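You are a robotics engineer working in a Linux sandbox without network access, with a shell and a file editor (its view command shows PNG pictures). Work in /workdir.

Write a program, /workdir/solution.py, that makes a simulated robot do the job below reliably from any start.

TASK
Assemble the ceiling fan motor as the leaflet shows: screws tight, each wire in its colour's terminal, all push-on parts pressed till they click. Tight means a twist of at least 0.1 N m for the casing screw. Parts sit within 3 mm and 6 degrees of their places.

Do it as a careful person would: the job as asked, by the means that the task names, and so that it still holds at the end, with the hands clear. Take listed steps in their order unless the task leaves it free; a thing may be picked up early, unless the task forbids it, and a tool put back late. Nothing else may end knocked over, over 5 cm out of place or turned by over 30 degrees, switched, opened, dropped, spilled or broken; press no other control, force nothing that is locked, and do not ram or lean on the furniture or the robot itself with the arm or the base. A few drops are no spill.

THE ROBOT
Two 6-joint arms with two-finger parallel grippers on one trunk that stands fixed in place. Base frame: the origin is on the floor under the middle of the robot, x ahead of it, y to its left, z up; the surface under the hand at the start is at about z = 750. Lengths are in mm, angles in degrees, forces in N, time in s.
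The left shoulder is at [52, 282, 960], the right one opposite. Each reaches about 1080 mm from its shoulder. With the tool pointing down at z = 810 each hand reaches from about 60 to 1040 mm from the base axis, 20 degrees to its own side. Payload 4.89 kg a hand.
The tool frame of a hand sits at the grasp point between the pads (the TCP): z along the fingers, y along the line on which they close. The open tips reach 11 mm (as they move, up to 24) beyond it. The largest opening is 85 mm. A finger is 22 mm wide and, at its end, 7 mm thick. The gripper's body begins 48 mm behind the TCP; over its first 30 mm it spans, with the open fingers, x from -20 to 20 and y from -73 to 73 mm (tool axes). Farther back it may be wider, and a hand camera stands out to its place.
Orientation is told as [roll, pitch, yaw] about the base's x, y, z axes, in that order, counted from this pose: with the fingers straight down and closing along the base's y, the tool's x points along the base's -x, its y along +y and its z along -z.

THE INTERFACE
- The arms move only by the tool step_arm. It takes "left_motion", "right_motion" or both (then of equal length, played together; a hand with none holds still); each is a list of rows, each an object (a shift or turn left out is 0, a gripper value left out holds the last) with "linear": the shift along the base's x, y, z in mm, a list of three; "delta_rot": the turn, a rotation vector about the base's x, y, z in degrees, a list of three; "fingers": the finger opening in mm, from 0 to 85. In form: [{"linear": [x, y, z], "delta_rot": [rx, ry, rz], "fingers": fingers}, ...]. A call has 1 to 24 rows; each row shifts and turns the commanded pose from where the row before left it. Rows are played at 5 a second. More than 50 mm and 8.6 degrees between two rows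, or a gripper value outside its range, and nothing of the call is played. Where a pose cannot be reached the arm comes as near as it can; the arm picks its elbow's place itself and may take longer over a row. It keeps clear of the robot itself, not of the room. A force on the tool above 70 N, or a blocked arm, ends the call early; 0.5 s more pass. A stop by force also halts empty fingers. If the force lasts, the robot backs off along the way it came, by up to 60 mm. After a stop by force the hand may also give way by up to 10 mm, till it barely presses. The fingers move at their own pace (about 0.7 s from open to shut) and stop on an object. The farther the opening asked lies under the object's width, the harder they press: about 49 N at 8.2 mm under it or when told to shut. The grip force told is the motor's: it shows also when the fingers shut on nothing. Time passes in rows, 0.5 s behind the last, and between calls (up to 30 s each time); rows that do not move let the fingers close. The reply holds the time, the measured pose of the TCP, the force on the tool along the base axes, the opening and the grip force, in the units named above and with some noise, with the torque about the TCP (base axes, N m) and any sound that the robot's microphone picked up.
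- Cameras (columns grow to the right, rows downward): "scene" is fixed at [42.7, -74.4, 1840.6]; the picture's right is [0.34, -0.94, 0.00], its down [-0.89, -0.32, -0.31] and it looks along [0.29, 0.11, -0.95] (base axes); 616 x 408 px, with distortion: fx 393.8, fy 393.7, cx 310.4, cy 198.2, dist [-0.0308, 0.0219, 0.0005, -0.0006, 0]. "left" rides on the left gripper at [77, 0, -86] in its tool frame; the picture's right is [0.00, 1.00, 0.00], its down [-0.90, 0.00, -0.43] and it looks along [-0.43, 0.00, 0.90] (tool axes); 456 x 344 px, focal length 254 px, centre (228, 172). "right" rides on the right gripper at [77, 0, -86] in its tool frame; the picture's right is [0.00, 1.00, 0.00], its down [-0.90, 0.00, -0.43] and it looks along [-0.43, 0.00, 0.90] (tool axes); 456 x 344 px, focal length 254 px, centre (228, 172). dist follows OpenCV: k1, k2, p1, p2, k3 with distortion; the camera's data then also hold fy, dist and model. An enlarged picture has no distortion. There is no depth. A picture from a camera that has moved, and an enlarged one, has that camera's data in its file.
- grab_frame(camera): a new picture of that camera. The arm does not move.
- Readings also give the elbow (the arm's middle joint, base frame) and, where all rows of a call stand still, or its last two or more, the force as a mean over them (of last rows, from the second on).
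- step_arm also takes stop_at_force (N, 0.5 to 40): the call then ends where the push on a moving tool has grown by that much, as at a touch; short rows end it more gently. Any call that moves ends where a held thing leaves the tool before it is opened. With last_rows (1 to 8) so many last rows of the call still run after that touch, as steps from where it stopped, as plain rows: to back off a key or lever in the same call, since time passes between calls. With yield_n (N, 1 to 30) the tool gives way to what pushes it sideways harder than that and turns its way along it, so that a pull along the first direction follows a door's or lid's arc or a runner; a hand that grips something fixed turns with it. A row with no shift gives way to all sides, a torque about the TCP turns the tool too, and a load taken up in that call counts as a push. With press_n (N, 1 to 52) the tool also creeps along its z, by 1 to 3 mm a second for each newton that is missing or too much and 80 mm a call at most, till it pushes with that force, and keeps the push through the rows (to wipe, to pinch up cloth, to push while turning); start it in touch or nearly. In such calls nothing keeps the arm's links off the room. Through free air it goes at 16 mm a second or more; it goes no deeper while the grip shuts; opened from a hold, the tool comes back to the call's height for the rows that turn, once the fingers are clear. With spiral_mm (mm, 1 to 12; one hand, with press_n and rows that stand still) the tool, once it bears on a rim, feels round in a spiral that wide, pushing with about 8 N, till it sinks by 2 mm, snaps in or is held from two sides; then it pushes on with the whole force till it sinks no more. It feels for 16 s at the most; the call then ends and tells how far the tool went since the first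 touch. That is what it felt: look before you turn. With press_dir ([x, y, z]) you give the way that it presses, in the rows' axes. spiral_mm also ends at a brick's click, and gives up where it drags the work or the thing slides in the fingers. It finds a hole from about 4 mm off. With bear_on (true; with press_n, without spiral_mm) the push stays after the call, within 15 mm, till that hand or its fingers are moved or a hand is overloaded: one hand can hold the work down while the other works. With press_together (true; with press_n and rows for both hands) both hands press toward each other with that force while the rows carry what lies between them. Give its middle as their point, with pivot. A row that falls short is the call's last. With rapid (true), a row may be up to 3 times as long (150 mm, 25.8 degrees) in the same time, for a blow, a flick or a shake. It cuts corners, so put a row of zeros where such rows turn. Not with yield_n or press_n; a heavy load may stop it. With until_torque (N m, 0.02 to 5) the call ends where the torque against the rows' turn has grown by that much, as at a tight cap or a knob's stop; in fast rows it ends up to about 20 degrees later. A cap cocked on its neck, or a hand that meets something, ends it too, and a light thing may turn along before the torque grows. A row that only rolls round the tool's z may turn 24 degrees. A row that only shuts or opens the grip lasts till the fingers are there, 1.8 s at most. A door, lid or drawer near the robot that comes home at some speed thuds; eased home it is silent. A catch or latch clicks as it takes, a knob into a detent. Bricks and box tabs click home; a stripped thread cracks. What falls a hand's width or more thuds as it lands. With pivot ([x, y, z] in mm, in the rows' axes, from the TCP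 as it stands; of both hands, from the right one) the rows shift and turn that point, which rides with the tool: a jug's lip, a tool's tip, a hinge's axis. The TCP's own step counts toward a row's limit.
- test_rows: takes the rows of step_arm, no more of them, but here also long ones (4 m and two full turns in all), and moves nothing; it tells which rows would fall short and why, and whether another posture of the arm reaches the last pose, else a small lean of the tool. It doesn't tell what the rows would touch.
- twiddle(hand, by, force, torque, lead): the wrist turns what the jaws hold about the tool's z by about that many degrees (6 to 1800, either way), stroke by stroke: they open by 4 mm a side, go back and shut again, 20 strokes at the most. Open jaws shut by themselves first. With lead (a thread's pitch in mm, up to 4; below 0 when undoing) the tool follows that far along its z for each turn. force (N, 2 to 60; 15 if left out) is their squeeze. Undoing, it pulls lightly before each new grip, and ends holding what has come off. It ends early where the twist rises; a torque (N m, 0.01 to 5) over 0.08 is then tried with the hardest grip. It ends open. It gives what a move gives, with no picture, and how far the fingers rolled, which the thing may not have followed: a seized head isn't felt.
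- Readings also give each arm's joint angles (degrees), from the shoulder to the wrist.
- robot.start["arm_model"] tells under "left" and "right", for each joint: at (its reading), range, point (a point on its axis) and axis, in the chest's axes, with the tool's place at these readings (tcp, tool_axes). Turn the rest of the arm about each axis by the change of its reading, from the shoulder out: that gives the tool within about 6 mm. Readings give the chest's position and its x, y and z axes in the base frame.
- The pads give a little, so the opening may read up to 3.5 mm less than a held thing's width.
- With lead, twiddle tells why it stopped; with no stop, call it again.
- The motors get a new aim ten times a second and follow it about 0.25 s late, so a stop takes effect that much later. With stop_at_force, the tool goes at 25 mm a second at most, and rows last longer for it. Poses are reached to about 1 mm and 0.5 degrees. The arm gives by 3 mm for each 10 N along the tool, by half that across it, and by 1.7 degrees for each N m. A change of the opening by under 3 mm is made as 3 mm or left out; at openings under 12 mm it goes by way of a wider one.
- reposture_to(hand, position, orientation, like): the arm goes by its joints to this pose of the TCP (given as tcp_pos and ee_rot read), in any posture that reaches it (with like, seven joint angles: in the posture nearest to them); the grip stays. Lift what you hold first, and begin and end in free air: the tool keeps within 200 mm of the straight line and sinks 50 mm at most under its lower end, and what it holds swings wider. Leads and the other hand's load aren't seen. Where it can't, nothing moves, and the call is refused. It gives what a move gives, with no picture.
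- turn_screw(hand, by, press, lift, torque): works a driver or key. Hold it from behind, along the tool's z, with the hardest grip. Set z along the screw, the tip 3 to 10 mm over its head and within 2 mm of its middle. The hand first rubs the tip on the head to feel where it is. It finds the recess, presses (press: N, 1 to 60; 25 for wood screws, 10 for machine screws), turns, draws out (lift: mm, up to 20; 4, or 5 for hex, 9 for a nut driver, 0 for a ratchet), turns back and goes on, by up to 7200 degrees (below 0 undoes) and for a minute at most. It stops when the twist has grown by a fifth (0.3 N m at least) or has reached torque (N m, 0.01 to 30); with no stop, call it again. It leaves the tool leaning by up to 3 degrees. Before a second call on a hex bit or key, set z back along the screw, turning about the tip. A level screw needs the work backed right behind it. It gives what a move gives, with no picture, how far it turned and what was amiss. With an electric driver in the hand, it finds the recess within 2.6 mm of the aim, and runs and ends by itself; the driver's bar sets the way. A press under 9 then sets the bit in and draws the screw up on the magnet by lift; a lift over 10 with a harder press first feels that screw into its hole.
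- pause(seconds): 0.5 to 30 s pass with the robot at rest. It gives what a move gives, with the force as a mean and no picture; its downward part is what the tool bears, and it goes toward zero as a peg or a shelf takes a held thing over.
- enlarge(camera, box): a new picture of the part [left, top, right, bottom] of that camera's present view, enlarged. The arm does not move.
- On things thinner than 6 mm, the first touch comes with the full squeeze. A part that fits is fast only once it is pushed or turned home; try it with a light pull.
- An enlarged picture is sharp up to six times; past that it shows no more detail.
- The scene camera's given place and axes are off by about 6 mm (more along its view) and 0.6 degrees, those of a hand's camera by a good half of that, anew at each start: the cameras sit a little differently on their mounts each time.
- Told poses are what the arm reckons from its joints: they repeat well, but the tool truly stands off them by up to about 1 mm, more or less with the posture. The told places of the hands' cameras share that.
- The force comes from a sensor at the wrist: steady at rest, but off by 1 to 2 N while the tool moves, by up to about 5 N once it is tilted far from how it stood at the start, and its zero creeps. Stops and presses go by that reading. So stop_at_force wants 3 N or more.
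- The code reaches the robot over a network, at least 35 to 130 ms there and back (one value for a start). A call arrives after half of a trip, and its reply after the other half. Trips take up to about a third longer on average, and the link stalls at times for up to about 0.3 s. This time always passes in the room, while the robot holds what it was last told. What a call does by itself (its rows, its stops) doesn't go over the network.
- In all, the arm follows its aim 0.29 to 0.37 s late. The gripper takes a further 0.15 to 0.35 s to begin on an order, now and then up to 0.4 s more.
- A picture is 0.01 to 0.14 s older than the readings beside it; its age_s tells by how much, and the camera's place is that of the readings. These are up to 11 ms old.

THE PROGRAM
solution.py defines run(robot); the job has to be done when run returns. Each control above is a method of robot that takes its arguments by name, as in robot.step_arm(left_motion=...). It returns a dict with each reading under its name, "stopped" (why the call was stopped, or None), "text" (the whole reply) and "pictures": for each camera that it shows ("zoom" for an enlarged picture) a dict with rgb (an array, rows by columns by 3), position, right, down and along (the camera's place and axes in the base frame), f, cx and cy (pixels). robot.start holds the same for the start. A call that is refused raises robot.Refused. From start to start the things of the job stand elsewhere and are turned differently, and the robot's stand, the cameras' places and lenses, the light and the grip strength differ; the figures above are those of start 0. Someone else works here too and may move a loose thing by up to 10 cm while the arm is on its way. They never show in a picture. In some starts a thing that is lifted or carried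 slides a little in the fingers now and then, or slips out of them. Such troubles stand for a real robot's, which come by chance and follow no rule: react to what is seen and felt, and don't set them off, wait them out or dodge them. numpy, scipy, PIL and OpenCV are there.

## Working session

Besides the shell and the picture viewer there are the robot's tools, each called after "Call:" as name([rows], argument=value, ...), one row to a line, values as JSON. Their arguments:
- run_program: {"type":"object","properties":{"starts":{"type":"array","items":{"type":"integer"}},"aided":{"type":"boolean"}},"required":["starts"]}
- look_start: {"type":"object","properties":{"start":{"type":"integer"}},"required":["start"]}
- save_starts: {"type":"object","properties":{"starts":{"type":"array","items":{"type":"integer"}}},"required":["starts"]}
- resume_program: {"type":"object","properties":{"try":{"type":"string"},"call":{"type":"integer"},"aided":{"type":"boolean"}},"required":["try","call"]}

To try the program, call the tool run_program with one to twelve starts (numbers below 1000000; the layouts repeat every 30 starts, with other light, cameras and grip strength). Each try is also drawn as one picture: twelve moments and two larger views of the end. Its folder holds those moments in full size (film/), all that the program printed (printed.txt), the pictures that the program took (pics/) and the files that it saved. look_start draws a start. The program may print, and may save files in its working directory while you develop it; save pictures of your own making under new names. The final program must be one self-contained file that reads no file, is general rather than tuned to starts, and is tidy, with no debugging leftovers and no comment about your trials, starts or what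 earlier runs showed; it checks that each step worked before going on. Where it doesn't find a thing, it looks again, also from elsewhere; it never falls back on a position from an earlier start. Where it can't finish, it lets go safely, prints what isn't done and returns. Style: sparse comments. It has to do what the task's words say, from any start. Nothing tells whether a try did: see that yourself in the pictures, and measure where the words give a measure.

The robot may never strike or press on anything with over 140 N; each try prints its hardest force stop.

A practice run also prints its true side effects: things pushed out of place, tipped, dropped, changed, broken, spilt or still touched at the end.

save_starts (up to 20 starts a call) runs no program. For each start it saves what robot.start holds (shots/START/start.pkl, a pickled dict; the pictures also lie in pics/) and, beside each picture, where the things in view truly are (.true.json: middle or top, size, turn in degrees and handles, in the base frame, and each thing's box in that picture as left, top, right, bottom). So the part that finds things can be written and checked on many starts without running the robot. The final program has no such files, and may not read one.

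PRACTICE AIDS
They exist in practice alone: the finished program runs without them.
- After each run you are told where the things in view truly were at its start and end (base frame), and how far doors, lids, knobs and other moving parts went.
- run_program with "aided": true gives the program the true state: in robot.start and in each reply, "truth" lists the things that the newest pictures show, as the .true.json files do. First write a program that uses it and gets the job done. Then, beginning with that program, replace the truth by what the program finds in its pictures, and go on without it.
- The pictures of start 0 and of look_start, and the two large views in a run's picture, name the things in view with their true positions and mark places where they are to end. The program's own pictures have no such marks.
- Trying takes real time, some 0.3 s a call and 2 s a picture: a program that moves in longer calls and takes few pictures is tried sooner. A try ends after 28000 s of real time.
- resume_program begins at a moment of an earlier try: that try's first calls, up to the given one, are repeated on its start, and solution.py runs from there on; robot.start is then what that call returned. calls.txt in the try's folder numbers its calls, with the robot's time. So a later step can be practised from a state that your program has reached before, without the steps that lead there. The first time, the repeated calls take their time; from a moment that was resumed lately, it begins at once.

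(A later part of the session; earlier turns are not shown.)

```bash
cd /workdir && cat dev/setup.py dev/bench.py | tail -c +29501; cat dev/work.py
```

```text
class Worker:
    """Finds, fetches and carries the things on the bench."""

    def __init__(self, robot):
        self.link = Link(robot)
        self.left, self.right = self.arms = Arm(self.link, "left"), Arm(self.link, "right")
        self.bench = self.casing = None
        self.leads = {part: [] for part in PARTS}
        self.found_at, self.failed_grips = {}, []

    def other(self, arm):
        return self.right if arm is self.left else self.left

    def settle_in(self):
        self.park(self.right)
        seat = calibrate(self.left, find_casing(self.left))
        views = self.views_over(self.left, seat)
        self.park(self.left)
        self.right.offset = self.right.offset + seat - calibrate(self.right, seat)
        views += self.views_over(self.right, seat)
        close = []
        for slant in (12, 30):
            self.right.move(viewpoint(seat, 290, slant=slant), rest=2)
            close.append(self.right.close_up(seat, 235))
        self.casing, score = identify(LOWER_CASING, close, seat, seat[2] - SEAT_HEIGHT, 5)
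        note("casing", self.casing, score, seat, self.right.offset)
        if score < 0.3:
            raise Trouble("the lower casing is not seen clearly")
        self.bench = Bench(self.casing)
        self.take_stock(PARTS, views)

    def aloft(self, arm):
        """The way up over all on the bench, out from the robot and back to the arm's own side."""
        reach = arm.pose.at - arm.base
        x, y, _ = arm.base + reach * min(1, 760 / flat(reach))
        x, z = max(x, 420), max(arm.pose.at[2], 1040)
        return [arm.pose.shifted(np.clip(930 - arm.pose.at[2], 0, 130) * UP), Pose([x, y, z], arm.pose.axes),
                Pose([x, arm.sign * max(arm.sign * y, 0), z], arm.pose.axes)]

    def park(self, arm, tucked=False):
        """Tucked in, the arm leaves room beside its shoulder for the other hand."""
        wide = Pose([430, 360 * arm.sign, 1440], tool())
        rest = Pose([270, 130 * arm.sign, 1480], tool()) if tucked else wide
        other = self.other(arm)
        for _ in range(3):
            if np.linalg.norm(arm.pose.at - rest.at) < 25:
                return
            if not tucked and other.cramped_at(other.pose.at):
                self.travel(other, Pose([380, 0.6 * other.pose.at[1], other.pose.at[2]], other.pose.axes))
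            self.go(arm, *([*self.aloft(arm), wide] if arm.pose.at[2] < 1400 else []), rest)

    def go(self, arm, *goals, **options):
        if not arm.move(*goals, **options):
            arm.move(rest=3)
            self.check_load(arm)
            raise Trouble(f"the {arm.side} arm was stopped on its way")

    def overview(self, arm, point):
        self.go(arm, *self.aloft(arm), viewpoint(point, 380, lean=-14, slant=14), fingers=85, rest=1)
        return [arm.picture()] + [arm.enlarged(vec(column, 114), 92) for column in (114, 342)]

    def views_over(self, arm, centre, shift=(0, 0)):
        return [view for x in (135, -5, -145)
                for view in self.overview(arm, centre + [x + shift[0], 220 * arm.sign + shift[1], -SEAT_HEIGHT])]

    def take_stock(self, parts, views, claims=True):
        """Notes the likely places of the parts; with claims, not where other things are thought to be."""
        for part in parts:
            sharp = [view for view in views if part.extent > 45 or view.f > 300]
            taken = self.bench.cylinders(fixtures=NEST) if claims else self.bench.standing(NEST)
            places = spot(part, sharp, self.bench.board, taken)
            note("spot", part.name, [(self.bench.board.local(p.at)[:2].round(), round(s, 2)) for p, s in places[:5 if part is SCREW else 2]])
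            things = [Thing(part, *place) for place in places[:6 if part is SCREW else 3]]
            self.leads[part] = sorted(things + self.leads[part], key=lambda thing: -thing.likely)
            self.bench.things += [thing for thing in things[:3 if part is SCREW else 1] if thing.likely > 0.3]

    def scan_motor(self, part):
        """Notes where the part may have fallen onto the motor."""
        arm = next(self.stances(self.casing.at))[0]
        self.go(arm, *self.aloft(arm), viewpoint(self.casing.at, 340, slant=12), fingers=85, rest=1)
        view, grain = arm.close_up(self.casing.at, 230 + part.extent), max(0.9, part.extent / 30)
        hits = [search(part, Pose(self.bench.board.point(0, 0, perch + height), turn_y(tilt)), view, 100, grain,
                       turns=part.turns(tilt, grain)) for perch in (10, 33, 56) for tilt, height in postures(part)]
        note("motor", [(p.at.round(), round(s, 2)) for p, s in hits], views=[view])
        self.leads[part].append(Thing(part, *max(hits, key=lambda hit: hit[1])))

    def skin(self, arm, opening):
        return np.vstack([gripper_skin(opening)] + ([arm.load.skin()] if arm.load else []))

    def travel(self, arm, goal, fingers=None, margin=15.0, rest=0):
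        """Goes to the goal, or as low over it as is safe, keeping clear of all that stands on the way."""
        skin = np.vstack([self.skin(arm, opening) for opening in {arm.opening, fingers or arm.opening}])
        for _ in range(2):
            path = [arm.pose, *stages(arm.pose, goal, 30)]
            heights = [pose.at[2] + self.bench.rise(placed(skin, pose), margin, 46 * (0 < i < len(path) - 1))
                       for i, pose in enumerate(path)]
            heights = np.minimum(np.maximum.accumulate(heights), np.maximum.accumulate(heights[::-1])[::-1])
            lifted = [Pose([*pose.at[:2], max(heights[max(i - 1, 0):i + 2])], pose.axes) for i, pose in enumerate(path)]
            if fingers is not None and lifted[0].at[2] > arm.pose.at[2] + 1:
                self.go(arm, lifted[0])
            end = Pose([*goal.at[:2], heights[-1]], goal.axes)
            self.go(arm, *lifted, end, fingers=fingers, rest=rest)
            if np.linalg.norm(arm.pose.at - end.at) < 4:
                return
        raise Trouble(f"the {arm.side} arm fell short")

    def check_load(self, arm):
        if arm.load and not arm.gripping:
            thing, arm.load = Thing(arm.load.part, arm.carried), None
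            thing.pose.at[2] += self.bench.board.at[2] + min(thing.part.radius, 15) - thing.middle[2]
            self.doubt(thing)
            raise Trouble(f"the {thing.part.name} slipped out")

    def doubt(self, thing):
        """Makes this the first place to look for the thing."""
        self.forget(thing)
        self.bench.things.append(thing)
        self.leads[thing.part].insert(0, thing)

    def forget(self, thing):
        self.bench.things = [other for other in self.bench.things if other is not thing]

    def can_do(self, arm, *hands, fingers=None):
        """Whether the arm gets to these poses from above, and up and away again."""
        away = Pose(self.casing.at + 200 * UP, tool())
        return (all(self.bench.clears_wall(arm, hand) for hand in hands)
                and arm.reaches([hands[0].shifted(30 * UP), *hands, hands[-1].shifted(70 * UP), away], fingers))

    def arm_near(self, point):
        return self.left if self.bench.board.local(point)[1] > 0 else self.right

    def stances(self, point, first=None, leans=(0, *LEANS)):
        """The free arms that may work at the point, each with a lean of its tool and the other arm out of its way."""
        first = first or self.arm_near(point)
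        for lean in leans:
            for arm in (first, self.other(first)):
                distance = flat(point - arm.base)
                if not arm.load and (distance < 320 if lean < 0 else distance > 235):
                    self.park(self.other(arm), tucked=arm.cramped_at(point))
                    yield arm, lean

    def two_views(self, point, size, first=None, yaws=(0, 45, -45, 90, -90, 135, -135, 165, -165), aslant=False):
        """An arm that can work at the point, and two close views of it."""
        angles = ((-40, 25), (40, 25)) if aslant else ((0, 3), (0, 25)) if size < 100 else ((0, 12), (0, 30))
        for arm, lean in self.stances(point, first):
            for yaw in yaws:
                goals = [viewpoint(point, max(175, 1.25 * size), yaw + swing, lean, slant) for swing, slant in angles]
                if self.can_do(arm, *goals, *([] if lean else [Pose(point + 25 * UP, tool(yaw))]), fingers=85):
                    views = []
                    for goal in goals:
                        self.travel(arm, goal, fingers=85, rest=2)
                        views.append(arm.close_up(point, size))
                    return arm, views
        return None, []

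    def inspect(self, thing, leeway):
        """Looks closely at where the thing is thought to be; returns the arm that saw it there."""
        part, size = thing.part, 2.1 * thing.part.extent + 28
        arm, views = self.two_views(thing.middle, size)
        if not arm:
            return None
        where = thing.pose.at, self.bench.ground(thing.middle), 12 + 0.1 * size
        pose, score = identify(part, views, *where, self.bench.slopes(thing))
        note("inspect", part.name, arm.side, pose, score, views=views, part=part)
        if score < max(part.sure, 0.56) and thing.likely > 0.5:
            pose, score = max((pose, score), identify_fallen(part, views, *where), key=lambda fit: fit[1])
            note("inspect", part.name, arm.side, pose, score, views=views, part=part)
        fitted = part is SCREW and pose.tilt < 8 and abs(flat(pose.at - self.casing.at) - BOLT_CIRCLE) < 3
        if fitted or score < part.sure - leeway + 0.1 * (not self.bench.supports(Thing(part, pose))):
            return None
        thing.pose = pose
        return arm

    def find(self, part):
        for shift in ((0, 0), (40, 50), (-30, -50), None):
            expected = bool(self.leads[part]) and self.leads[part][0] in self.bench.things
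            while self.leads[part]:
                thing = self.leads[part].pop(0)
                try:
                    arm = self.inspect(thing, 0 if shift == (0, 0) else 0.04)
                finally:
                    self.forget(thing)
                if arm:
                    self.bench.things = [other for other in self.bench.things
                                         if flat(other.middle - thing.middle) > (22 if other.part is part else 7)] + [thing]
                    return arm, thing
                if expected:
                    expected = False
                    near = self.bench.board.point(*np.clip(self.bench.board.local(thing.middle)[:2], (-150, -270), (70, 270)), 0)
                    self.take_stock([part], self.overview(next(self.stances(near, leans=(0,)))[0], near))
            if shift:
                views = []
                for arm in self.arms:
                    self.park(self.other(arm))
                    views += self.views_over(arm, self.casing.at, shift)
                self.take_stock([part], views, claims=shift == (0, 0))
                if shift != (0, 0):
                    self.scan_motor(part)
        raise Stuck(f"the {part.name} is not to be found")

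    def choose(self, thing, looker):
        options = grasps(thing, self.bench, self.failed_grips)
        for awkward in (False, True):
            kind = [grasp for grasp in options if (grasp.cost >= AWKWARD) == awkward]
            for arm, lean in self.stances(thing.middle, looker, sorted({grasp.lean for grasp in kind}, key=abs)):
                tried = []
                for grasp in kind:
                    yaw = swing_and_yaw(grasp.hand.axes)[1]
                    if grasp.lean == lean and all(abs(yaw - other) > 10 for other in tried):
                        if self.can_do(arm, grasp.hand, fingers=grasp.opening):
                            return arm, grasp
                        tried.append(yaw)
        raise Trouble(f"there is no way to grip the {thing.part.name}")

    @staticmethod
    def close_on(arm, part, width, exact=True):
        """Shuts the fingers; tells whether they hold something that wide or, if it need not be exact, narrower.
        A screw that lies askew turns between them, so on that they shut bit by bit, lest they climb onto it."""
        level, slack = arm.pose.at[2], 2.5 + 0.08 * width
        for opening in np.arange(width - 4, -2, -4) if part is SCREW and not exact else [width - part.squeeze]:
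            arm.grip(max(0, opening))
            arm.move(rest=1)
            if arm.opening > opening + 2.5 or arm.pose.at[2] > level + 1:
                break
        arm.held_width = arm.opening
        return arm.gripping and (-slack if exact else -width) < arm.opening + 0.5 - width < slack

    def grasp(self, arm, thing, grasp):
        name, hand = thing.part.name, grasp.hand
        note("pick", name, arm.side, hand, grasp.width, grasp.opening, grasp.cost)
        clear = 8 + max(top[2] for top, _ in outline(thing.part, thing.pose)) - hand.point(0, 0, 24.4)[2]
        hover = hand.shifted(-clear * hand.axis)
        self.travel(arm, hover, fingers=grasp.opening, margin=8)
        met = arm.pose.at[2] > hover.at[2] + 3 and arm.touch(hover, pace=5)
        if not met:
            arm.settle(hover)
        if met or arm.touch(hand.shifted(5 * grasp.grounded * hand.axis), force=4):
            if (hand.at - arm.pose.at) @ hand.axis > 2:
                arm.shift(-clear * hand.axis)
                raise Trouble(f"a finger met something beside the {name}")
            arm.ease_off(1 + tip_reach(grasp.width) - tip_reach(grasp.opening))
        if not self.close_on(arm, thing.part, grasp.width, exact=grasp.final):
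            arm.grip(grasp.opening)
            arm.move(hover)
            raise Trouble(f"the fingers missed the {name}")

    def pick(self, arm, thing, grasp):
        try:
            self.grasp(arm, thing, grasp)
            self.forget(thing)
            low, arm.load = arm.pose, Thing(thing.part, arm.pose.inverse() @ thing.pose)
            if not arm.shift(25 * UP, pace=6):
                arm.move(rest=3)
            self.check_load(arm)
            snagged = np.linalg.norm(arm.reading("force") + thing.part.weight * UP) > 8
            if snagged or (grasp.final and arm.opening < arm.held_width - 3):
                arm.touch(low)
                self.doubt(self.release(arm))
                raise Trouble(f"the {thing.part.name} does not come away freely")
        except Trouble:
            self.failed_grips.append(grasp)
            raise

    def nudge(self, arm, thing, grasp):
        way = grasp.hand.axes[:, 1] * np.sign(grasp.hand.local(thing.middle)[1])
        note("nudge", thing.part.name, arm.side, grasp.hand, way, grasp.cost)
        self.failed_grips.append(grasp)
        self.travel(arm, grasp.hand, fingers=0, margin=8, rest=3)
        if not arm.touch(grasp.hand, 4):
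            arm.touch(grasp.hand.shifted(NUDGE * way), 6)
            thing.pose = thing.pose.shifted(0.7 * (arm.pose.at - grasp.hand.at))
        arm.move(arm.pose.shifted(-3 * way), arm.pose.shifted(40 * UP - 3 * way), pace=10)
        self.doubt(thing)

    def fetch(self, part):
        """Returns the arm that now holds the part."""
        for _ in range(3):
            looker, thing = self.find(part)
            self.found_at.setdefault(part, thing.pose)
            try:
                arm, grasp = self.choose(thing, self.arm_near(self.found_at[part].at) if part is DRIVER else looker)
                (self.pick if grasp.width else self.nudge)(arm, thing, grasp)
            except Trouble:
                if thing in self.bench.things:
                    self.doubt(thing)
                raise
            if grasp.final:
                self.bench.littered = [place for place in self.bench.littered if flat(place - thing.middle) > 25]
                return arm
            if arm.load:
                self.lay_down(arm, grasp.lean)
        raise Trouble(f"the {part.name} offers no good grip")

    def hold(self, part):
        return next((arm for arm in self.arms if arm.load), None) or self.fetch(part)

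    def hold_upright(self, part):
        """Returns the arm that holds the part by its top end."""
        arm = self.hold(part)
        return arm if arm.holds_by_top else self.hand_over(arm)

    def release(self, arm):
        thing = Thing(arm.load.part, arm.carried)
        arm.load = None
        opening = min(85, max(12.5, arm.opening + 8))
        for _ in range(2):
            if arm.opening < opening - 2:
                arm.grip(opening)
        self.bench.things.append(thing)
        return thing

    def set_down(self, arm, hand):
        self.park(self.other(arm))
        self.travel(arm, hand)
        if arm.touch(hand.shifted(-12 * UP)):
            arm.shift(0.6 * UP)
        self.check_load(arm)
        thing = self.release(arm)
        self.doubt(thing)
        arm.shift((12 + thing.part.depth) * UP, pace=10)

    def landing(self, arm, place, axes):
        """The tool pose with these axes that has the held thing down on the place."""
        hand = Pose(place - axes @ arm.load.middle, axes)
        return hand.shifted((place[2] - placed(self.skin(arm, arm.opening), hand)[:, 2].min()) * UP)

    def lay_down(self, arm, lean=0):
        """Puts the held thing on a bare place; if it lies, then across the board, ready for a hand-over."""
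        part = arm.load.part
        place = self.bench.free_spot(-1 if part is DRIVER else arm.sign, part.extent + 45)
        level = Pose(place, tool() @ arm.load.pose.axes)
        hand = self.landing(arm, place, tool(wrap(90 - bearing(level.axis), 180) if level.tilt > 20 and not lean else 0, lean))
        if lean == FORWARD and arm.carried.tilt > 150:
            tipped = [self.landing(arm, place, tool(yaw * arm.sign, BACKWARD)) for yaw in (60, 45, 75, 30, 90, 0, -30, -60)]
            tipped.sort(key=lambda hand: -min(15, self.bench.room(placed(gripper_skin(arm.opening + 8), hand))))
            hand = next((hand for hand in tipped if self.can_do(arm, hand)), hand)
        self.bench.littered.append(place)
        self.set_down(arm, hand)

    def put_back(self, arm):
        """Lays the held thing down as it was found, or else on a bare place."""
        arm = self.hand_back(arm) if arm.holds_by_top else arm
        hand = self.found_at[arm.load.part] @ arm.load.pose.inverse()
        if self.can_do(arm, hand):
            self.set_down(arm, hand)
        else:
            self.lay_down(arm)

    def look_in_hand(self, arm):
        """Corrects the held thing's pose in the tool from the hand's camera."""
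        self.check_load(arm)
        part = arm.load.part
        view = arm.close_up(arm.pose.point(*arm.load.middle), 2.1 * part.extent + 15).rebase(arm.pose)
        pose, share = gripped_pose(arm.load, view, arm.opening)
        note("in hand", part.name, arm.load.pose, pose, share, views=[view], part=part)
        if share < 0.55:
            pose, share = max((pose, share + 0.1), gripped_pose(arm.load, view, arm.opening, 3), key=lambda fit: fit[1])
            note("wider", pose, share)
        if share < 0.45:
            raise Trouble(f"the {part.name} sits badly in the fingers")
        arm.load.pose = pose

    def present(self, arm, slope):
        """Holds the thing out over a bare place, its top end sloping up toward the other arm (or, with -1, this one)."""
        part, held = arm.load.part, arm.load.pose
        side = -slope * arm.sign
        place = self.bench.free_spot(-1 if part is not SCREW else arm.sign) + 140 * UP
        axes = turn([45 * side, 0, 0]) @ tool(-90 * side * np.sign(held.axis[0])) if slope > 0 else tool()
        axes = turn_onto(axes @ held.axis, [0, side, 1]) @ axes
        if self.other(arm).pose.at[2] < 1400:
            self.park(self.other(arm))
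        self.travel(arm, Pose(place - axes @ held.point(0, 0, part.top), axes), rest=1)
        self.park(self.other(arm))
        self.look_in_hand(arm)
        return Thing(part, arm.carried)

    def take_from(self, giver, hand, width, depth):
        """The other hand comes in along its axis to this pose and takes the held thing; returns that arm."""
        taker, part = self.other(giver), giver.load.part
        note("handover", giver.carried, hand)
        near = hand.shifted(-(depth + 15) * hand.axis)
        self.go(taker, near.shifted(-135 * hand.axis), near, fingers=width + 12)
        taker.settle(near)
        for deeper in np.outer((0, 2), hand.axis):  # fingers that come short ride up over a screw's head
            taker.touch(hand.shifted(deeper))
            if np.linalg.norm(taker.pose.at - hand.at - deeper) < 2.5 and self.close_on(taker, part, width):
                break
            taker.grip(width + 12)
        else:
            taker.shift(-(depth + 40) * hand.axis, pace=15)
            self.park(taker)
            raise Miss(f"the {part.name} did not change hands")
        taker.load = Thing(part, taker.pose.inverse() @ giver.carried.shifted(deeper))
        giver.load = None
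        giver.grip(max(14, giver.opening + 12))
        giver.shift(-75 * giver.pose.axis, pace=15)
        self.park(giver)
        self.check_load(taker)
        return taker

    def hand_over(self, giver):
        """The other hand takes a thing that is held across by its top end; returns that arm."""
        thing = self.present(giver, 1)
        return self.take_from(giver, top_grip(thing, turn_onto(UP, thing.pose.axis) @ tool()), thing.part.width, thing.part.depth)

    def hand_back(self, giver):
        """The other hand takes a thing that is held by its top end across, as it first lay; returns that arm."""
        thing = self.present(giver, -1)
        lying = Thing(thing.part, self.found_at[thing.part])
        grasp = min(waist_grasps(lying, self.bench), key=lambda grasp: abs(swing_and_yaw(grasp.hand.axes)[1]))
        return self.take_from(giver, thing.pose @ lying.pose.inverse() @ grasp.hand, grasp.width + 2, 2 * thing.part.radius)
```

```bash
cd /workdir && cat dev/job.py dev/main.py
```

```text
@dataclass
class Fitting:
    """How a part goes in. Heights are those of its origin."""

    part: Part
    height: float  # of its place over the bearing seat
    snug: float  # if it bears higher than this over its place, it stands on a rim
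    yaws: tuple = (0, 30, -30, 60, -60, 90, -90)  # of the tool, the best first
    short: float = 0.0  # how far over its place it is let go
    push: tuple = ()  # the forces tried in the grip until it clicks
    thumb: float = None  # the opening with which the finger tips press it home, if they do
    look: dict = None  # how it is viewed in its place, if it does not click


SHAFT_HEIGHT, HOLE_HEIGHT, HOLDER_HEIGHT = 115.8, 19.0, 91.3
LOOSE_HEAD_HEIGHT, TIGHT_HEAD_HEIGHT = 32.6, 27.2
SCREW_YAWS = {0: (165, -165, 150, -150), 120: (-60, -45, -75), 240: (60, 45, 75)}
SCREW_TORQUE = 0.22
FREE_TURNS = 1930.0  # degrees that a screw surely turns before its head seats


def bit_tip(arm):
    """The tip of the held driver in the tool's axes."""
    return arm.load.pose.point(0, 0, -DRIVER.foot)


def turning_point(poses, tip, head):
    """The bit's tip in the tool and the screw's recess, from guesses of both and tool poses with the bit engaged."""
    def misses(x):
        gaps = [(pose.point(*x[:2], tip[2])[:2] - x[2:]) / 0.4 for pose in poses]
        return np.concatenate([*gaps, (x[:2] - tip[:2]) / 2, (x[2:] - head[:2]) / 0.7])

    x = least_squares(misses, np.append(tip[:2], head[:2])).x
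    return vec(*x[:2], tip[2]), vec(*x[2:], poses[-1].point(*tip)[2])


class Fitter(Worker):
    """Puts the motor together."""

    def __init__(self, robot):
        super().__init__(robot)
        self.fitted, self.heads, self.shaft = {}, {}, None
        self.turned = dict.fromkeys(SCREW_YAWS, 0.0)

    def persist(self, step, *arguments, tries=9):
        """Repeats the step until it works; what is held is put down in between, unless the grip is still good."""
        held_on, put_down = 0, False
        for left in reversed(range(tries)):
            try:
                if put_down:
                    self.empty_hands()
                if put_down and held_on and self.bench:
                    self.follow_board()
                return step(*arguments)
            except (Trouble, self.link.robot.Refused, ValueError, cv2.error) as trouble:
                note("TROUBLE", repr(trouble), trace=not isinstance(trouble, Trouble))
                if not left:
                    raise Stuck(str(trouble)) from None
                held_on = held_on + 1 if isinstance(trouble, Miss) else 0
                put_down = held_on % 3 == 0

    def empty_hands(self):
        for arm in self.arms:
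            self.check_load(arm)
            if arm.load:
                (self.put_back if arm.load.part is DRIVER else self.lay_down)(arm)

    def follow_board(self):
        """Sees from high up whether the motor has been shifted; if so, the board and all on it have gone along."""
        part, height = (UPPER_CASING, 20.5) if UPPER_CASING in self.fitted else (CASING_RIM, 0)
        view = self.overview(next(self.stances(self.casing.at))[0], self.casing.at)[0]
        seen, score = search(part, self.on_axis(height), view, 130, 1.5, turns=(-6, -3, 0, 3, 6))
        shift = seen.at - self.on_axis(height).at
        note("board", shift, score)
        if score > 0.3 and flat(shift) > 5:
            self.casing, self.bench.board, self.shaft = self.casing.shifted(shift), self.bench.board.shifted(shift), None
            self.heads = {angle: head + shift for angle, head in self.heads.items()}
            self.found_at = {part: pose.shifted(shift) for part, pose in self.found_at.items()}
            for thing in self.bench.things:
                thing.pose = thing.pose.shifted(shift)

    def on_axis(self, height, over=None):
        x, y, _ = self.casing.at if over is None else over
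        return Pose([x, y, self.casing.at[2] + height], turn_z(self.casing.yaw))

    def views_of(self, thing, **options):
        lower = min(self.arms, key=lambda arm: arm.pose.at[2])
        arm, views = self.two_views(thing.middle, 2.1 * thing.part.extent + 28, lower, **options)
        if not arm:
            raise Miss(f"no hand gets a view of the {thing.part.name}")
        return views

    def measure(self, part, guess, yaws=(0, 45, -45), aslant=False, sure=0.45):
        """The part's pose near the guess, from other sides if it is not seen clearly; None if it is not there."""
        fits = []
        for first in range(len(yaws)):
            views = self.views_of(Thing(part, guess), yaws=yaws[first:] + yaws[:first], aslant=aslant)
            fits.append(pin_down(part, guess, views, 12 if part in (SHAFT_TOP, SCREW_HEAD) else 5))
            note("measure", part.name, guess, *fits[-1], views=views, part=part)
            if fits[-1][1] > sure:
                break
        pose, share = max(fits, key=lambda fit: fit[1])
        return pose if share > 0.7 * sure else None

    def locate(self, part, guess, **options):
        pose = self.measure(part, guess, **options)
        if pose is None or abs(pose.at[2] - guess.at[2]) > 3.5:
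            raise Miss(f"the {part.name} is not where it should be")
        return pose

    def locate_turned(self, thing):
        """The pose of a thing that may have turned any way round the motor's axis."""
        part = thing.part
        for yaws in ((0, 30, -30), (90, 60, -60), (-90, -60, 60)):
            views = self.views_of(thing, yaws=yaws)
            found, _ = search(part, thing.pose, views[0], 3, part.grain, turns=part.turns(0, 0.8 * part.grain))
            pose, share = fit_pose(part.shape, found, views, (1, 1, 0.3, 0.05, 0.05, 2), part.reaches(1.2, 0.7, 0.5))
            note("measure", part.name, pose, share, views=views, part=part)
            if share > 0.3:
                return Pose([*pose.at[:2], thing.pose.at[2]], turn_z(pose.yaw))
        raise Miss(f"the {part.name} is not seen clearly")

    def over_seat(self, height):
        part, level = (RED_BEARING, 4) if RED_BEARING in self.fitted else (SEAT, 0)
        return self.on_axis(height, self.locate(part, self.on_axis(level)).at)

    def over_shaft(self, height):
        self.shaft = self.locate(SHAFT_TOP, self.on_axis(SHAFT_HEIGHT, self.shaft)).at
        return self.on_axis(height, self.shaft)

    def over_rim(self, height):
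        pose = self.locate_turned(Thing(CASING_RIM, self.on_axis(0)))
        self.casing = Pose(pose.at, turn_z(wrap(pose.yaw, 120)))
        return self.over_shaft(height)

    def over_hole(self, angle):
        def place(height):
            guess = self.on_axis(HOLE_HEIGHT, self.casing.at + BOLT_CIRCLE * heading(self.casing.yaw + angle))
            hole = self.locate(SCREW_HOLE, guess, yaws=self.tangents(angle)).at
            self.heads[angle] = self.on_axis(LOOSE_HEAD_HEIGHT, hole).at
            return self.on_axis(height, hole)

        return place

    def tangents(self, angle):
        yaw = wrap(self.casing.yaw + angle + 90, 180)
        return yaw, yaw + 20, yaw - 20

    def over_holder(self, at):
        return lambda height: self.on_axis(height, self.find_holder().point(*at))

    def find_holder(self):
        holder = self.fitted[HOLDER]
        holder.pose = self.locate_turned(Thing(HOLDER, self.on_axis(HOLDER_HEIGHT, holder.pose.at)))
        return holder.pose

    @staticmethod
    def hand_for(arm, place, yaw):
        """The tool pose, turned about that far, that brings the held thing to the place."""
        held, period = arm.load.pose, arm.load.part.period
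        if period:
            yaw += wrap(place.yaw - Pose(held.at, tool(yaw) @ held.axes).yaw, period)
        axes = turn_onto(tool(yaw) @ held.axis, place.axis) @ tool(yaw)
        return Pose(place.at - axes @ held.at, axes)

    def hover(self, arm, place, yaws):
        """Brings the held thing over its place, in line with it; returns the tool pose that has it there."""
        self.park(self.other(arm))
        if arm.load.part is ROTOR:  # it is held by one wall, and the fingers must pass between the screw bosses
            yaws = np.sign(arm.load.pose.at[1]) * np.array(yaws)
        yaw = next((yaw for yaw in place.yaw + np.array(yaws) if self.can_do(arm, self.hand_for(arm, place, yaw))), None)
        if yaw is None:
            raise Trouble(f"the {arm.side} arm cannot bring the {arm.load.part.name} to its place")
        slide = min(arm.load.part.depth - 4, 30)
        self.travel(arm, self.hand_for(arm, place, yaw), margin=8 + slide, rest=1)
        if arm.opening < 0.7 * arm.held_width:
            arm.load.pose = arm.load.pose.shifted(slide * UP)
            raise Trouble(f"the {arm.load.part.name} has slid in the fingers")
        self.look_in_hand(arm)
        hand = self.hand_for(arm, place, yaw)
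        over = hand.shifted(max(arm.carried.at[2] - place.at[2], arm.pose.at[2] - hand.at[2]) * UP)
        arm.settle(over)
        return hand

    def insert(self, arm, fitting, place):
        """Guides the held thing down to its place, feeling for the way if it stands on a rim."""
        def height():
            return arm.carried.at[2] - place.at[2]

        hand = self.hover(arm, place, fitting.yaws)
        end = fitting.short - 1 if fitting.short else -7 if fitting.push else -3
        borne = arm.touch(hand.shifted(end * UP), 8) or arm.bearing_down > 3
        note("insert", height(), hand.at)
        for _ in range(2):
            self.check_load(arm)
            before = height()
            if before > fitting.snug:
                arm.press(12, 3, spiral_mm=4)
                arm.press(2)
                if before - 1.5 > height() > max(end, 0) + 2:
                    arm.touch(arm.pose.shifted((end - height()) * UP), 8)
                note("spiral", height())
                if height() > before - 1.5:
                    break
        self.check_load(arm)
        if height() > fitting.snug or (fitting.push and not borne):
            self.go(arm, arm.pose.shifted(15 * UP), pace=6)
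            raise Miss(f"the {fitting.part.name} does not go in")

    def push(self, arm, forces):
        clicks = self.link.clicks
        for force in forces:
            if self.link.clicks == clicks:
                arm.press(force)
        arm.press(2)

    def put(self, fitting, locate):
        """Fetches the part and lets it go in its place; returns the arm, the thing, and whether it is known to be home."""
        try:
            place = locate(fitting.height)
        except Miss:
            if fitting.part.weight and fitting.part in self.found_at:  # it may have fallen there and hide its place
                self.lay_down(self.hold(fitting.part))
            raise
        arm = self.hold_upright(fitting.part)
        clicks = self.link.clicks
        self.insert(arm, fitting, place)
        if fitting.push and self.link.clicks == clicks:
            self.push(arm, fitting.push)
        self.check_load(arm)
        height = arm.carried.at[2] - place.at[2]
        note("let go", height, self.link.clicks - clicks)
        thing = self.release(arm)
        thing.pose = place
        return arm, thing, self.link.clicks > clicks or (fitting.thumb is None and height < 2)

    def thumb(self, arm, thing, opening):
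        """Presses on the thing with the finger tips; tells whether it clicked or sits as low as its place."""
        hand = Pose(thing.pose.point(0, 0, thing.part.top + tip_reach(opening)), tool(arm.yaw))
        over = hand.shifted(max(18, arm.pose.at[2] - hand.at[2]) * UP)
        self.go(arm, over)
        arm.grip(opening)
        clicks = self.link.clicks
        arm.touch(hand.shifted(-3 * UP))
        self.push(arm, (15, 28, 40, 50))
        height = arm.pose.at[2] - hand.at[2]
        note("thumb", self.link.clicks - clicks, height)
        if not arm.move(over):  # fingers that spring back end the move like a lost hold
            self.go(arm, over)
        thing.pose = thing.pose.shifted((self.link.clicks == clicks) * max(height, 0) * UP)
        return self.link.clicks > clicks or -3 < height < 0.8

    def sits_well(self, thing, options):
        place, part = thing.pose, thing.part
        shown = {SCREW: SCREW_HEAD, SPACER: round_shaft(SPACER)}.get(part, part)
        pose = self.measure(shown, place.shifted((part.top - shown.top) * UP), **options)
        if pose is None:
            return False
        thing.pose = pose = pose.shifted((shown.top - part.top) * UP)
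        high = pose.at[2] - place.at[2] + part.radius * np.sin(np.radians(pose.tilt))
        twist = wrap(pose.yaw - place.yaw, part.period) if part.period else 0
        return flat(pose.at - place.at) < 3.2 and -3.5 < high < 2.4 and abs(twist) < 1.5

    def take_again(self, arm, thing, hand):
        """Lifts a badly seated thing out as it was put in; tells whether the fingers got it."""
        self.park(self.other(arm))
        grasp = min(upright_grasps(thing), key=lambda grasp: flat(grasp.hand.at - hand.at) + grasp.opening
                    + np.linalg.norm(rotvec(grasp.hand.axes @ hand.axes.T)))
        try:
            self.pick(arm, thing, grasp)
        except Trouble:
            return thing not in self.bench.things
        return True

    def fit(self, fitting, locate):
        for _ in range(3):
            arm, thing, home = self.persist(self.put, fitting, locate)
            hand, place = arm.pose, thing.pose
            for _ in range(2):
                thing.pose = place
                if fitting.look is not None:
                    home = self.persist(self.sits_well, thing, fitting.look)
                elif fitting.thumb is not None and not home:
                    home = self.persist(self.thumb, arm, thing, fitting.thumb)
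                if home:
                    self.fitted[fitting.part] = thing
                    return
                note("NOT HOME", thing.pose)
                if self.persist(self.take_again, arm, thing, hand):
                    break
            self.forget(thing)
        raise Stuck(f"the {fitting.part.name} does not sit in its place")

    def sight_bit(self, arm):
        """The free hand's camera finds the driver's tip in the tool, from the side and with the tool in three turns."""
        watcher, views = self.other(arm), []
        tip = self.on_axis(150).point(70, 0, 0)
        self.park(watcher)
        self.travel(arm, Pose(tip - tool() @ bit_tip(arm), tool()))
        back = Pose(tip + [-30, 330 * watcher.sign, 150], tool())
        side_on = Pose(tip + [0, 170 * watcher.sign, 60], turn([-60 * watcher.sign, 0, 0]) @ tool(90 * watcher.sign))
        self.go(watcher, back, side_on, fingers=85, rest=1)
        for degrees in (0, 110, -220):
            arm.roll(degrees)
            views.append(watcher.close_up(arm.carried.point(0, 0, -DRIVER.foot), 70).rebase(arm.pose))
        self.go(watcher, back)
        self.park(watcher)
        self.check_load(arm)
        held = arm.load.pose
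        seen, score = crossing(BIT, Pose(held.point(0, 0, -DRIVER.foot), held.axes), views, 18)
        note("bit", held.point(0, 0, -DRIVER.foot), seen, score, views=views, part=BIT, pose=Pose(seen, held.axes))
        if score < 0.3:
            raise Miss("the driver's tip is not seen")
        arm.load.pose = Pose(seen - DRIVER.foot * unit(seen), turn_onto(held.axis, -seen) @ held.axes)

    def sight_head(self, arm, head):
        """The middle of a screw's top, as the hand with the driver sees it from two sides."""
        tip, views = bit_tip(arm), []
        for yaw in sorted((-75, 75), key=lambda yaw: abs(yaw - arm.yaw)):
            self.travel(arm, Pose(head + 35 * UP - tool(yaw) @ tip, tool(yaw)), rest=2)
            views.append(arm.close_up(head, 50))
        pose, share = pin_down(SCREW_HEAD, Pose(head), views, 14, 0.3)
        note("head", head, pose, share, views=views, part=SCREW_HEAD)
        if share < 0.3:
            raise Miss("a screw's head is not seen")
        return pose.at

    @staticmethod
    def aim_at(arm, tip, point):
        for _ in range(6):
            miss = point - arm.pose.point(*tip)
            if flat(miss) > 0.6 or abs(miss[2]) > 2:
                arm.shift(miss, rest=1)

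    def run_screw(self, arm, angle, degrees):
        """Turns the screw at speed, stroke by stroke, and leaves the bit in its recess."""
        goal = self.turned[angle] + degrees
        for _ in range(6):
            reply = self.link.call("turn_screw", hand=arm.side, by=goal - self.turned[angle], press=10, lift=4,
                                   torque=SCREW_TORQUE)
            self.turned[angle] += sum(map(float, re.findall(r"turned: ([\d.]+)", reply["text"])))
            self.check_load(arm)
            if reply["stopped"] and not re.search("twist|torque", reply["stopped"]):
                raise Miss(reply["stopped"])
            if reply["stopped"] or self.turned[angle] > goal - 20:
                return

    def seat_screw(self, arm, angle):
        """The head meets its seat all at once, and at speed the driver would drag the motor round; so this goes slowly."""
        arm.press(10)
        engaged, adrift = [arm.pose], 0
        for _ in range(30):
            tip, recess = turning_point(engaged, bit_tip(arm), self.heads[angle])
            if arm.wrist < -140:
                self.draw_bit(arm, 7)
                for _ in range(4):
                    arm.roll(68, tip, pace=8)
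                self.aim_at(arm, tip, recess + 5 * UP)
                arm.press(10, 6)
            start = arm.wrist
            stopped = arm.roll(-24, tip, pace=1.2, press_n=10, until_torque=SCREW_TORQUE)["stopped"]
            self.turned[angle] += start - arm.wrist
            self.check_load(arm)
            note("slow", self.turned[angle], arm.twist, arm.pose.point(*tip), tip, recess, bool(stopped))
            height = arm.pose.point(*tip)[2] - recess[2]
            adrift = 0 if abs(height) < 1 else adrift + 1
            if height < -1 or adrift > 4:
                raise Miss("the bit has left the screw's recess")
            engaged += [] if adrift else [arm.pose]
            for _ in range(12 if stopped else 0):
                arm.roll(-1.1, tip, press_n=10)
                note("snug", arm.twist, recess[2] - self.casing.at[2])
                if arm.twist > SCREW_TORQUE + 0.05:
                    if recess[2] > self.casing.at[2] + TIGHT_HEAD_HEIGHT + 1.5:
                        raise Miss("a screw jams before its head is down")
                    return
        raise Miss("a screw does not tighten")

    def draw_bit(self, arm, lift):
        """The bit binds in the recess while it is twisted."""
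        goal = arm.pose.at[2] + lift
        for _ in range(10):
            if abs(arm.twist) > 0.06:
                arm.roll(np.clip(3 * arm.twist, -2, 2) + 0.6 * np.sign(arm.twist))
                note("unwind", arm.twist)
            elif arm.bearing_down > 4:
                arm.press(2)
            elif arm.pose.at[2] > goal - 2 or not arm.touch(arm.pose.shifted((goal - arm.pose.at[2]) * UP), 8):
                return
            else:
                arm.roll(2)
        raise Miss("the bit sticks in a screw")

    def tighten(self, angle):
        arm = self.hold_upright(DRIVER)
        self.sight_bit(arm)
        if arm.load.pose.point(0, 0, DRIVER.top)[2] > tip_reach(DRIVER.width) - DRIVER.depth + 9:
            arm = self.hand_over(self.hand_back(arm))
            self.sight_bit(arm)
        self.heads[angle] = self.sight_head(arm, self.heads[angle])
        self.go(arm, *[Pose(self.heads[angle] + over * UP - tool() @ bit_tip(arm), tool()) for over in (35, 7)], pace=15, rest=1)
        self.aim_at(arm, bit_tip(arm), self.heads[angle] + 6 * UP)
        try:
            self.run_screw(arm, angle, max(5, FREE_TURNS - self.turned[angle]))
            self.seat_screw(arm, angle)
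        finally:
            self.draw_bit(arm, 25)
            arm.roll(-arm.wrist)

    def follow_casing(self):
        """Sees from the shaft and the screws' heads how the motor stands now."""
        seat, twists = self.over_shaft(0).at, []
        for angle, head in self.heads.items():
            pose = self.measure(SCREW_HEAD, self.on_axis(TIGHT_HEAD_HEIGHT, head), self.tangents(angle))
            if pose:
                twists.append(wrap(bearing(pose.at - seat) - angle - self.casing.yaw))
        if not twists:
            raise Miss("the screws' heads are not seen")
        self.casing = Pose(seat, turn_z(self.casing.yaw + np.median(twists)))
        note("casing now", self.casing, twists)

    def return_driver(self):
        home = self.found_at[DRIVER]
        self.put_back(self.hold(DRIVER))
        _, driver = self.find(DRIVER)
        if flat(driver.pose.at - home.at) > 30 or abs(wrap(bearing(driver.pose.axis) - bearing(home.axis))) > 18:
            self.doubt(driver)
            raise Trouble("the screwdriver does not lie where it was")

    def square_holder(self):
        """Turns the holder, and with it the shaft, until it stands as the leaflet shows."""
        for _ in range(4):
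            twist = wrap(self.casing.yaw - self.find_holder().yaw)
            if abs(twist) < 2:
                return
            holder, arm = self.fitted[HOLDER], min(self.arms, key=lambda arm: arm.pose.at[2])
            grasp = min(upright_grasps(holder), key=lambda grasp: grasp.opening + abs(swing_and_yaw(grasp.hand.axes)[1] + twist / 2))
            self.grasp(arm, holder, grasp)
            arm.move(Pose(arm.pose.at, turn_z(twist) @ arm.pose.axes), rest=2)
            arm.grip(grasp.opening)
            holder.pose = self.on_axis(HOLDER_HEIGHT, holder.pose.at)
            self.go(arm, arm.pose.shifted(80 * UP), pace=15)
        raise Trouble("the terminal holder does not stay in its turn")

    def steps(self):
        """The leaflet's steps in their order, each as its name, a method and the method's arguments."""
        def fit(locate, part, *measures, **manner):
            return part.name, self.fit, Fitting(part, *measures, **manner), locate

        firm = (15, 28, 38, 44, 50)
        return [
            ("finding the parts", self.persist, self.settle_in),
            fit(self.over_seat, RED_BEARING, 4.0, 4.2, short=2, thumb=0),
            fit(self.over_seat, ROTOR, 21.7, 4.5, yaws=(30, -90, 150), look={}),
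            fit(self.over_seat, STATOR, 18.3, 4.5, look={}),
            fit(self.over_shaft, SPACER, 31.3, 20, short=14, look={"aslant": True}),
            fit(self.over_rim, UPPER_CASING, 20.5, 3.5, look={}),
            fit(self.over_shaft, BLUE_BEARING, 63.6, 3.8, short=2, thumb=22),
            *[fit(self.over_hole(angle), SCREW, 23.0, 4.5, yaws=yaws, short=1, look={"yaws": (wrap(angle + 90, 180),)})
              for angle, yaws in SCREW_YAWS.items()],
            *[("tightening a screw", self.persist, self.tighten, angle) for angle in SCREW_YAWS],
            ("putting the screwdriver back", self.persist, self.return_driver),
            ("finding how the motor stands", self.persist, self.follow_casing),
            fit(self.over_shaft, COLLAR, 73.5, 2.0),
            fit(self.over_shaft, HOLDER, HOLDER_HEIGHT, 15, yaws=(0,), push=firm, thumb=18.5),
            ("turning the holder", self.persist, self.square_holder),
            fit(self.over_holder(CUP_AT), CAPACITOR, 98.0, 10, yaws=(-90, 90), push=firm, thumb=0),
            *[fit(self.over_holder(TERMINAL_AT[colour]), wire, 107.7, 5.0, yaws=(0,), push=firm) for colour, wire in WIRES.items()],
            fit(self.over_shaft, CAP, 119.0, 10, yaws=(90, -90), push=(10,), thumb=0),
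            ("turning the holder", self.persist, self.square_holder),
        ]

    def withdraw(self):
        """Leaves the hands empty and clear of the bench."""
        try:
            self.persist(self.empty_hands, tries=3)
        except Stuck as reason:
            print(f"A hand could not put down what it holds: {reason}.")
        for arm in self.arms:
            arm.move(*self.aloft(arm), Pose([430, 360 * arm.sign, 1440], tool()))


def run(robot):
    fitter = Fitter(robot)
    steps = fitter.steps()
    for index, (_, step, *arguments) in enumerate(steps):
        try:
            step(*arguments)
        except Stuck as reason:
            print(f"Stopped because {reason}. Not done: {', '.join(name for name, *_ in steps[index:])}.")
            break
    else:
        print("The motor is assembled.")
    fitter.withdraw()
```

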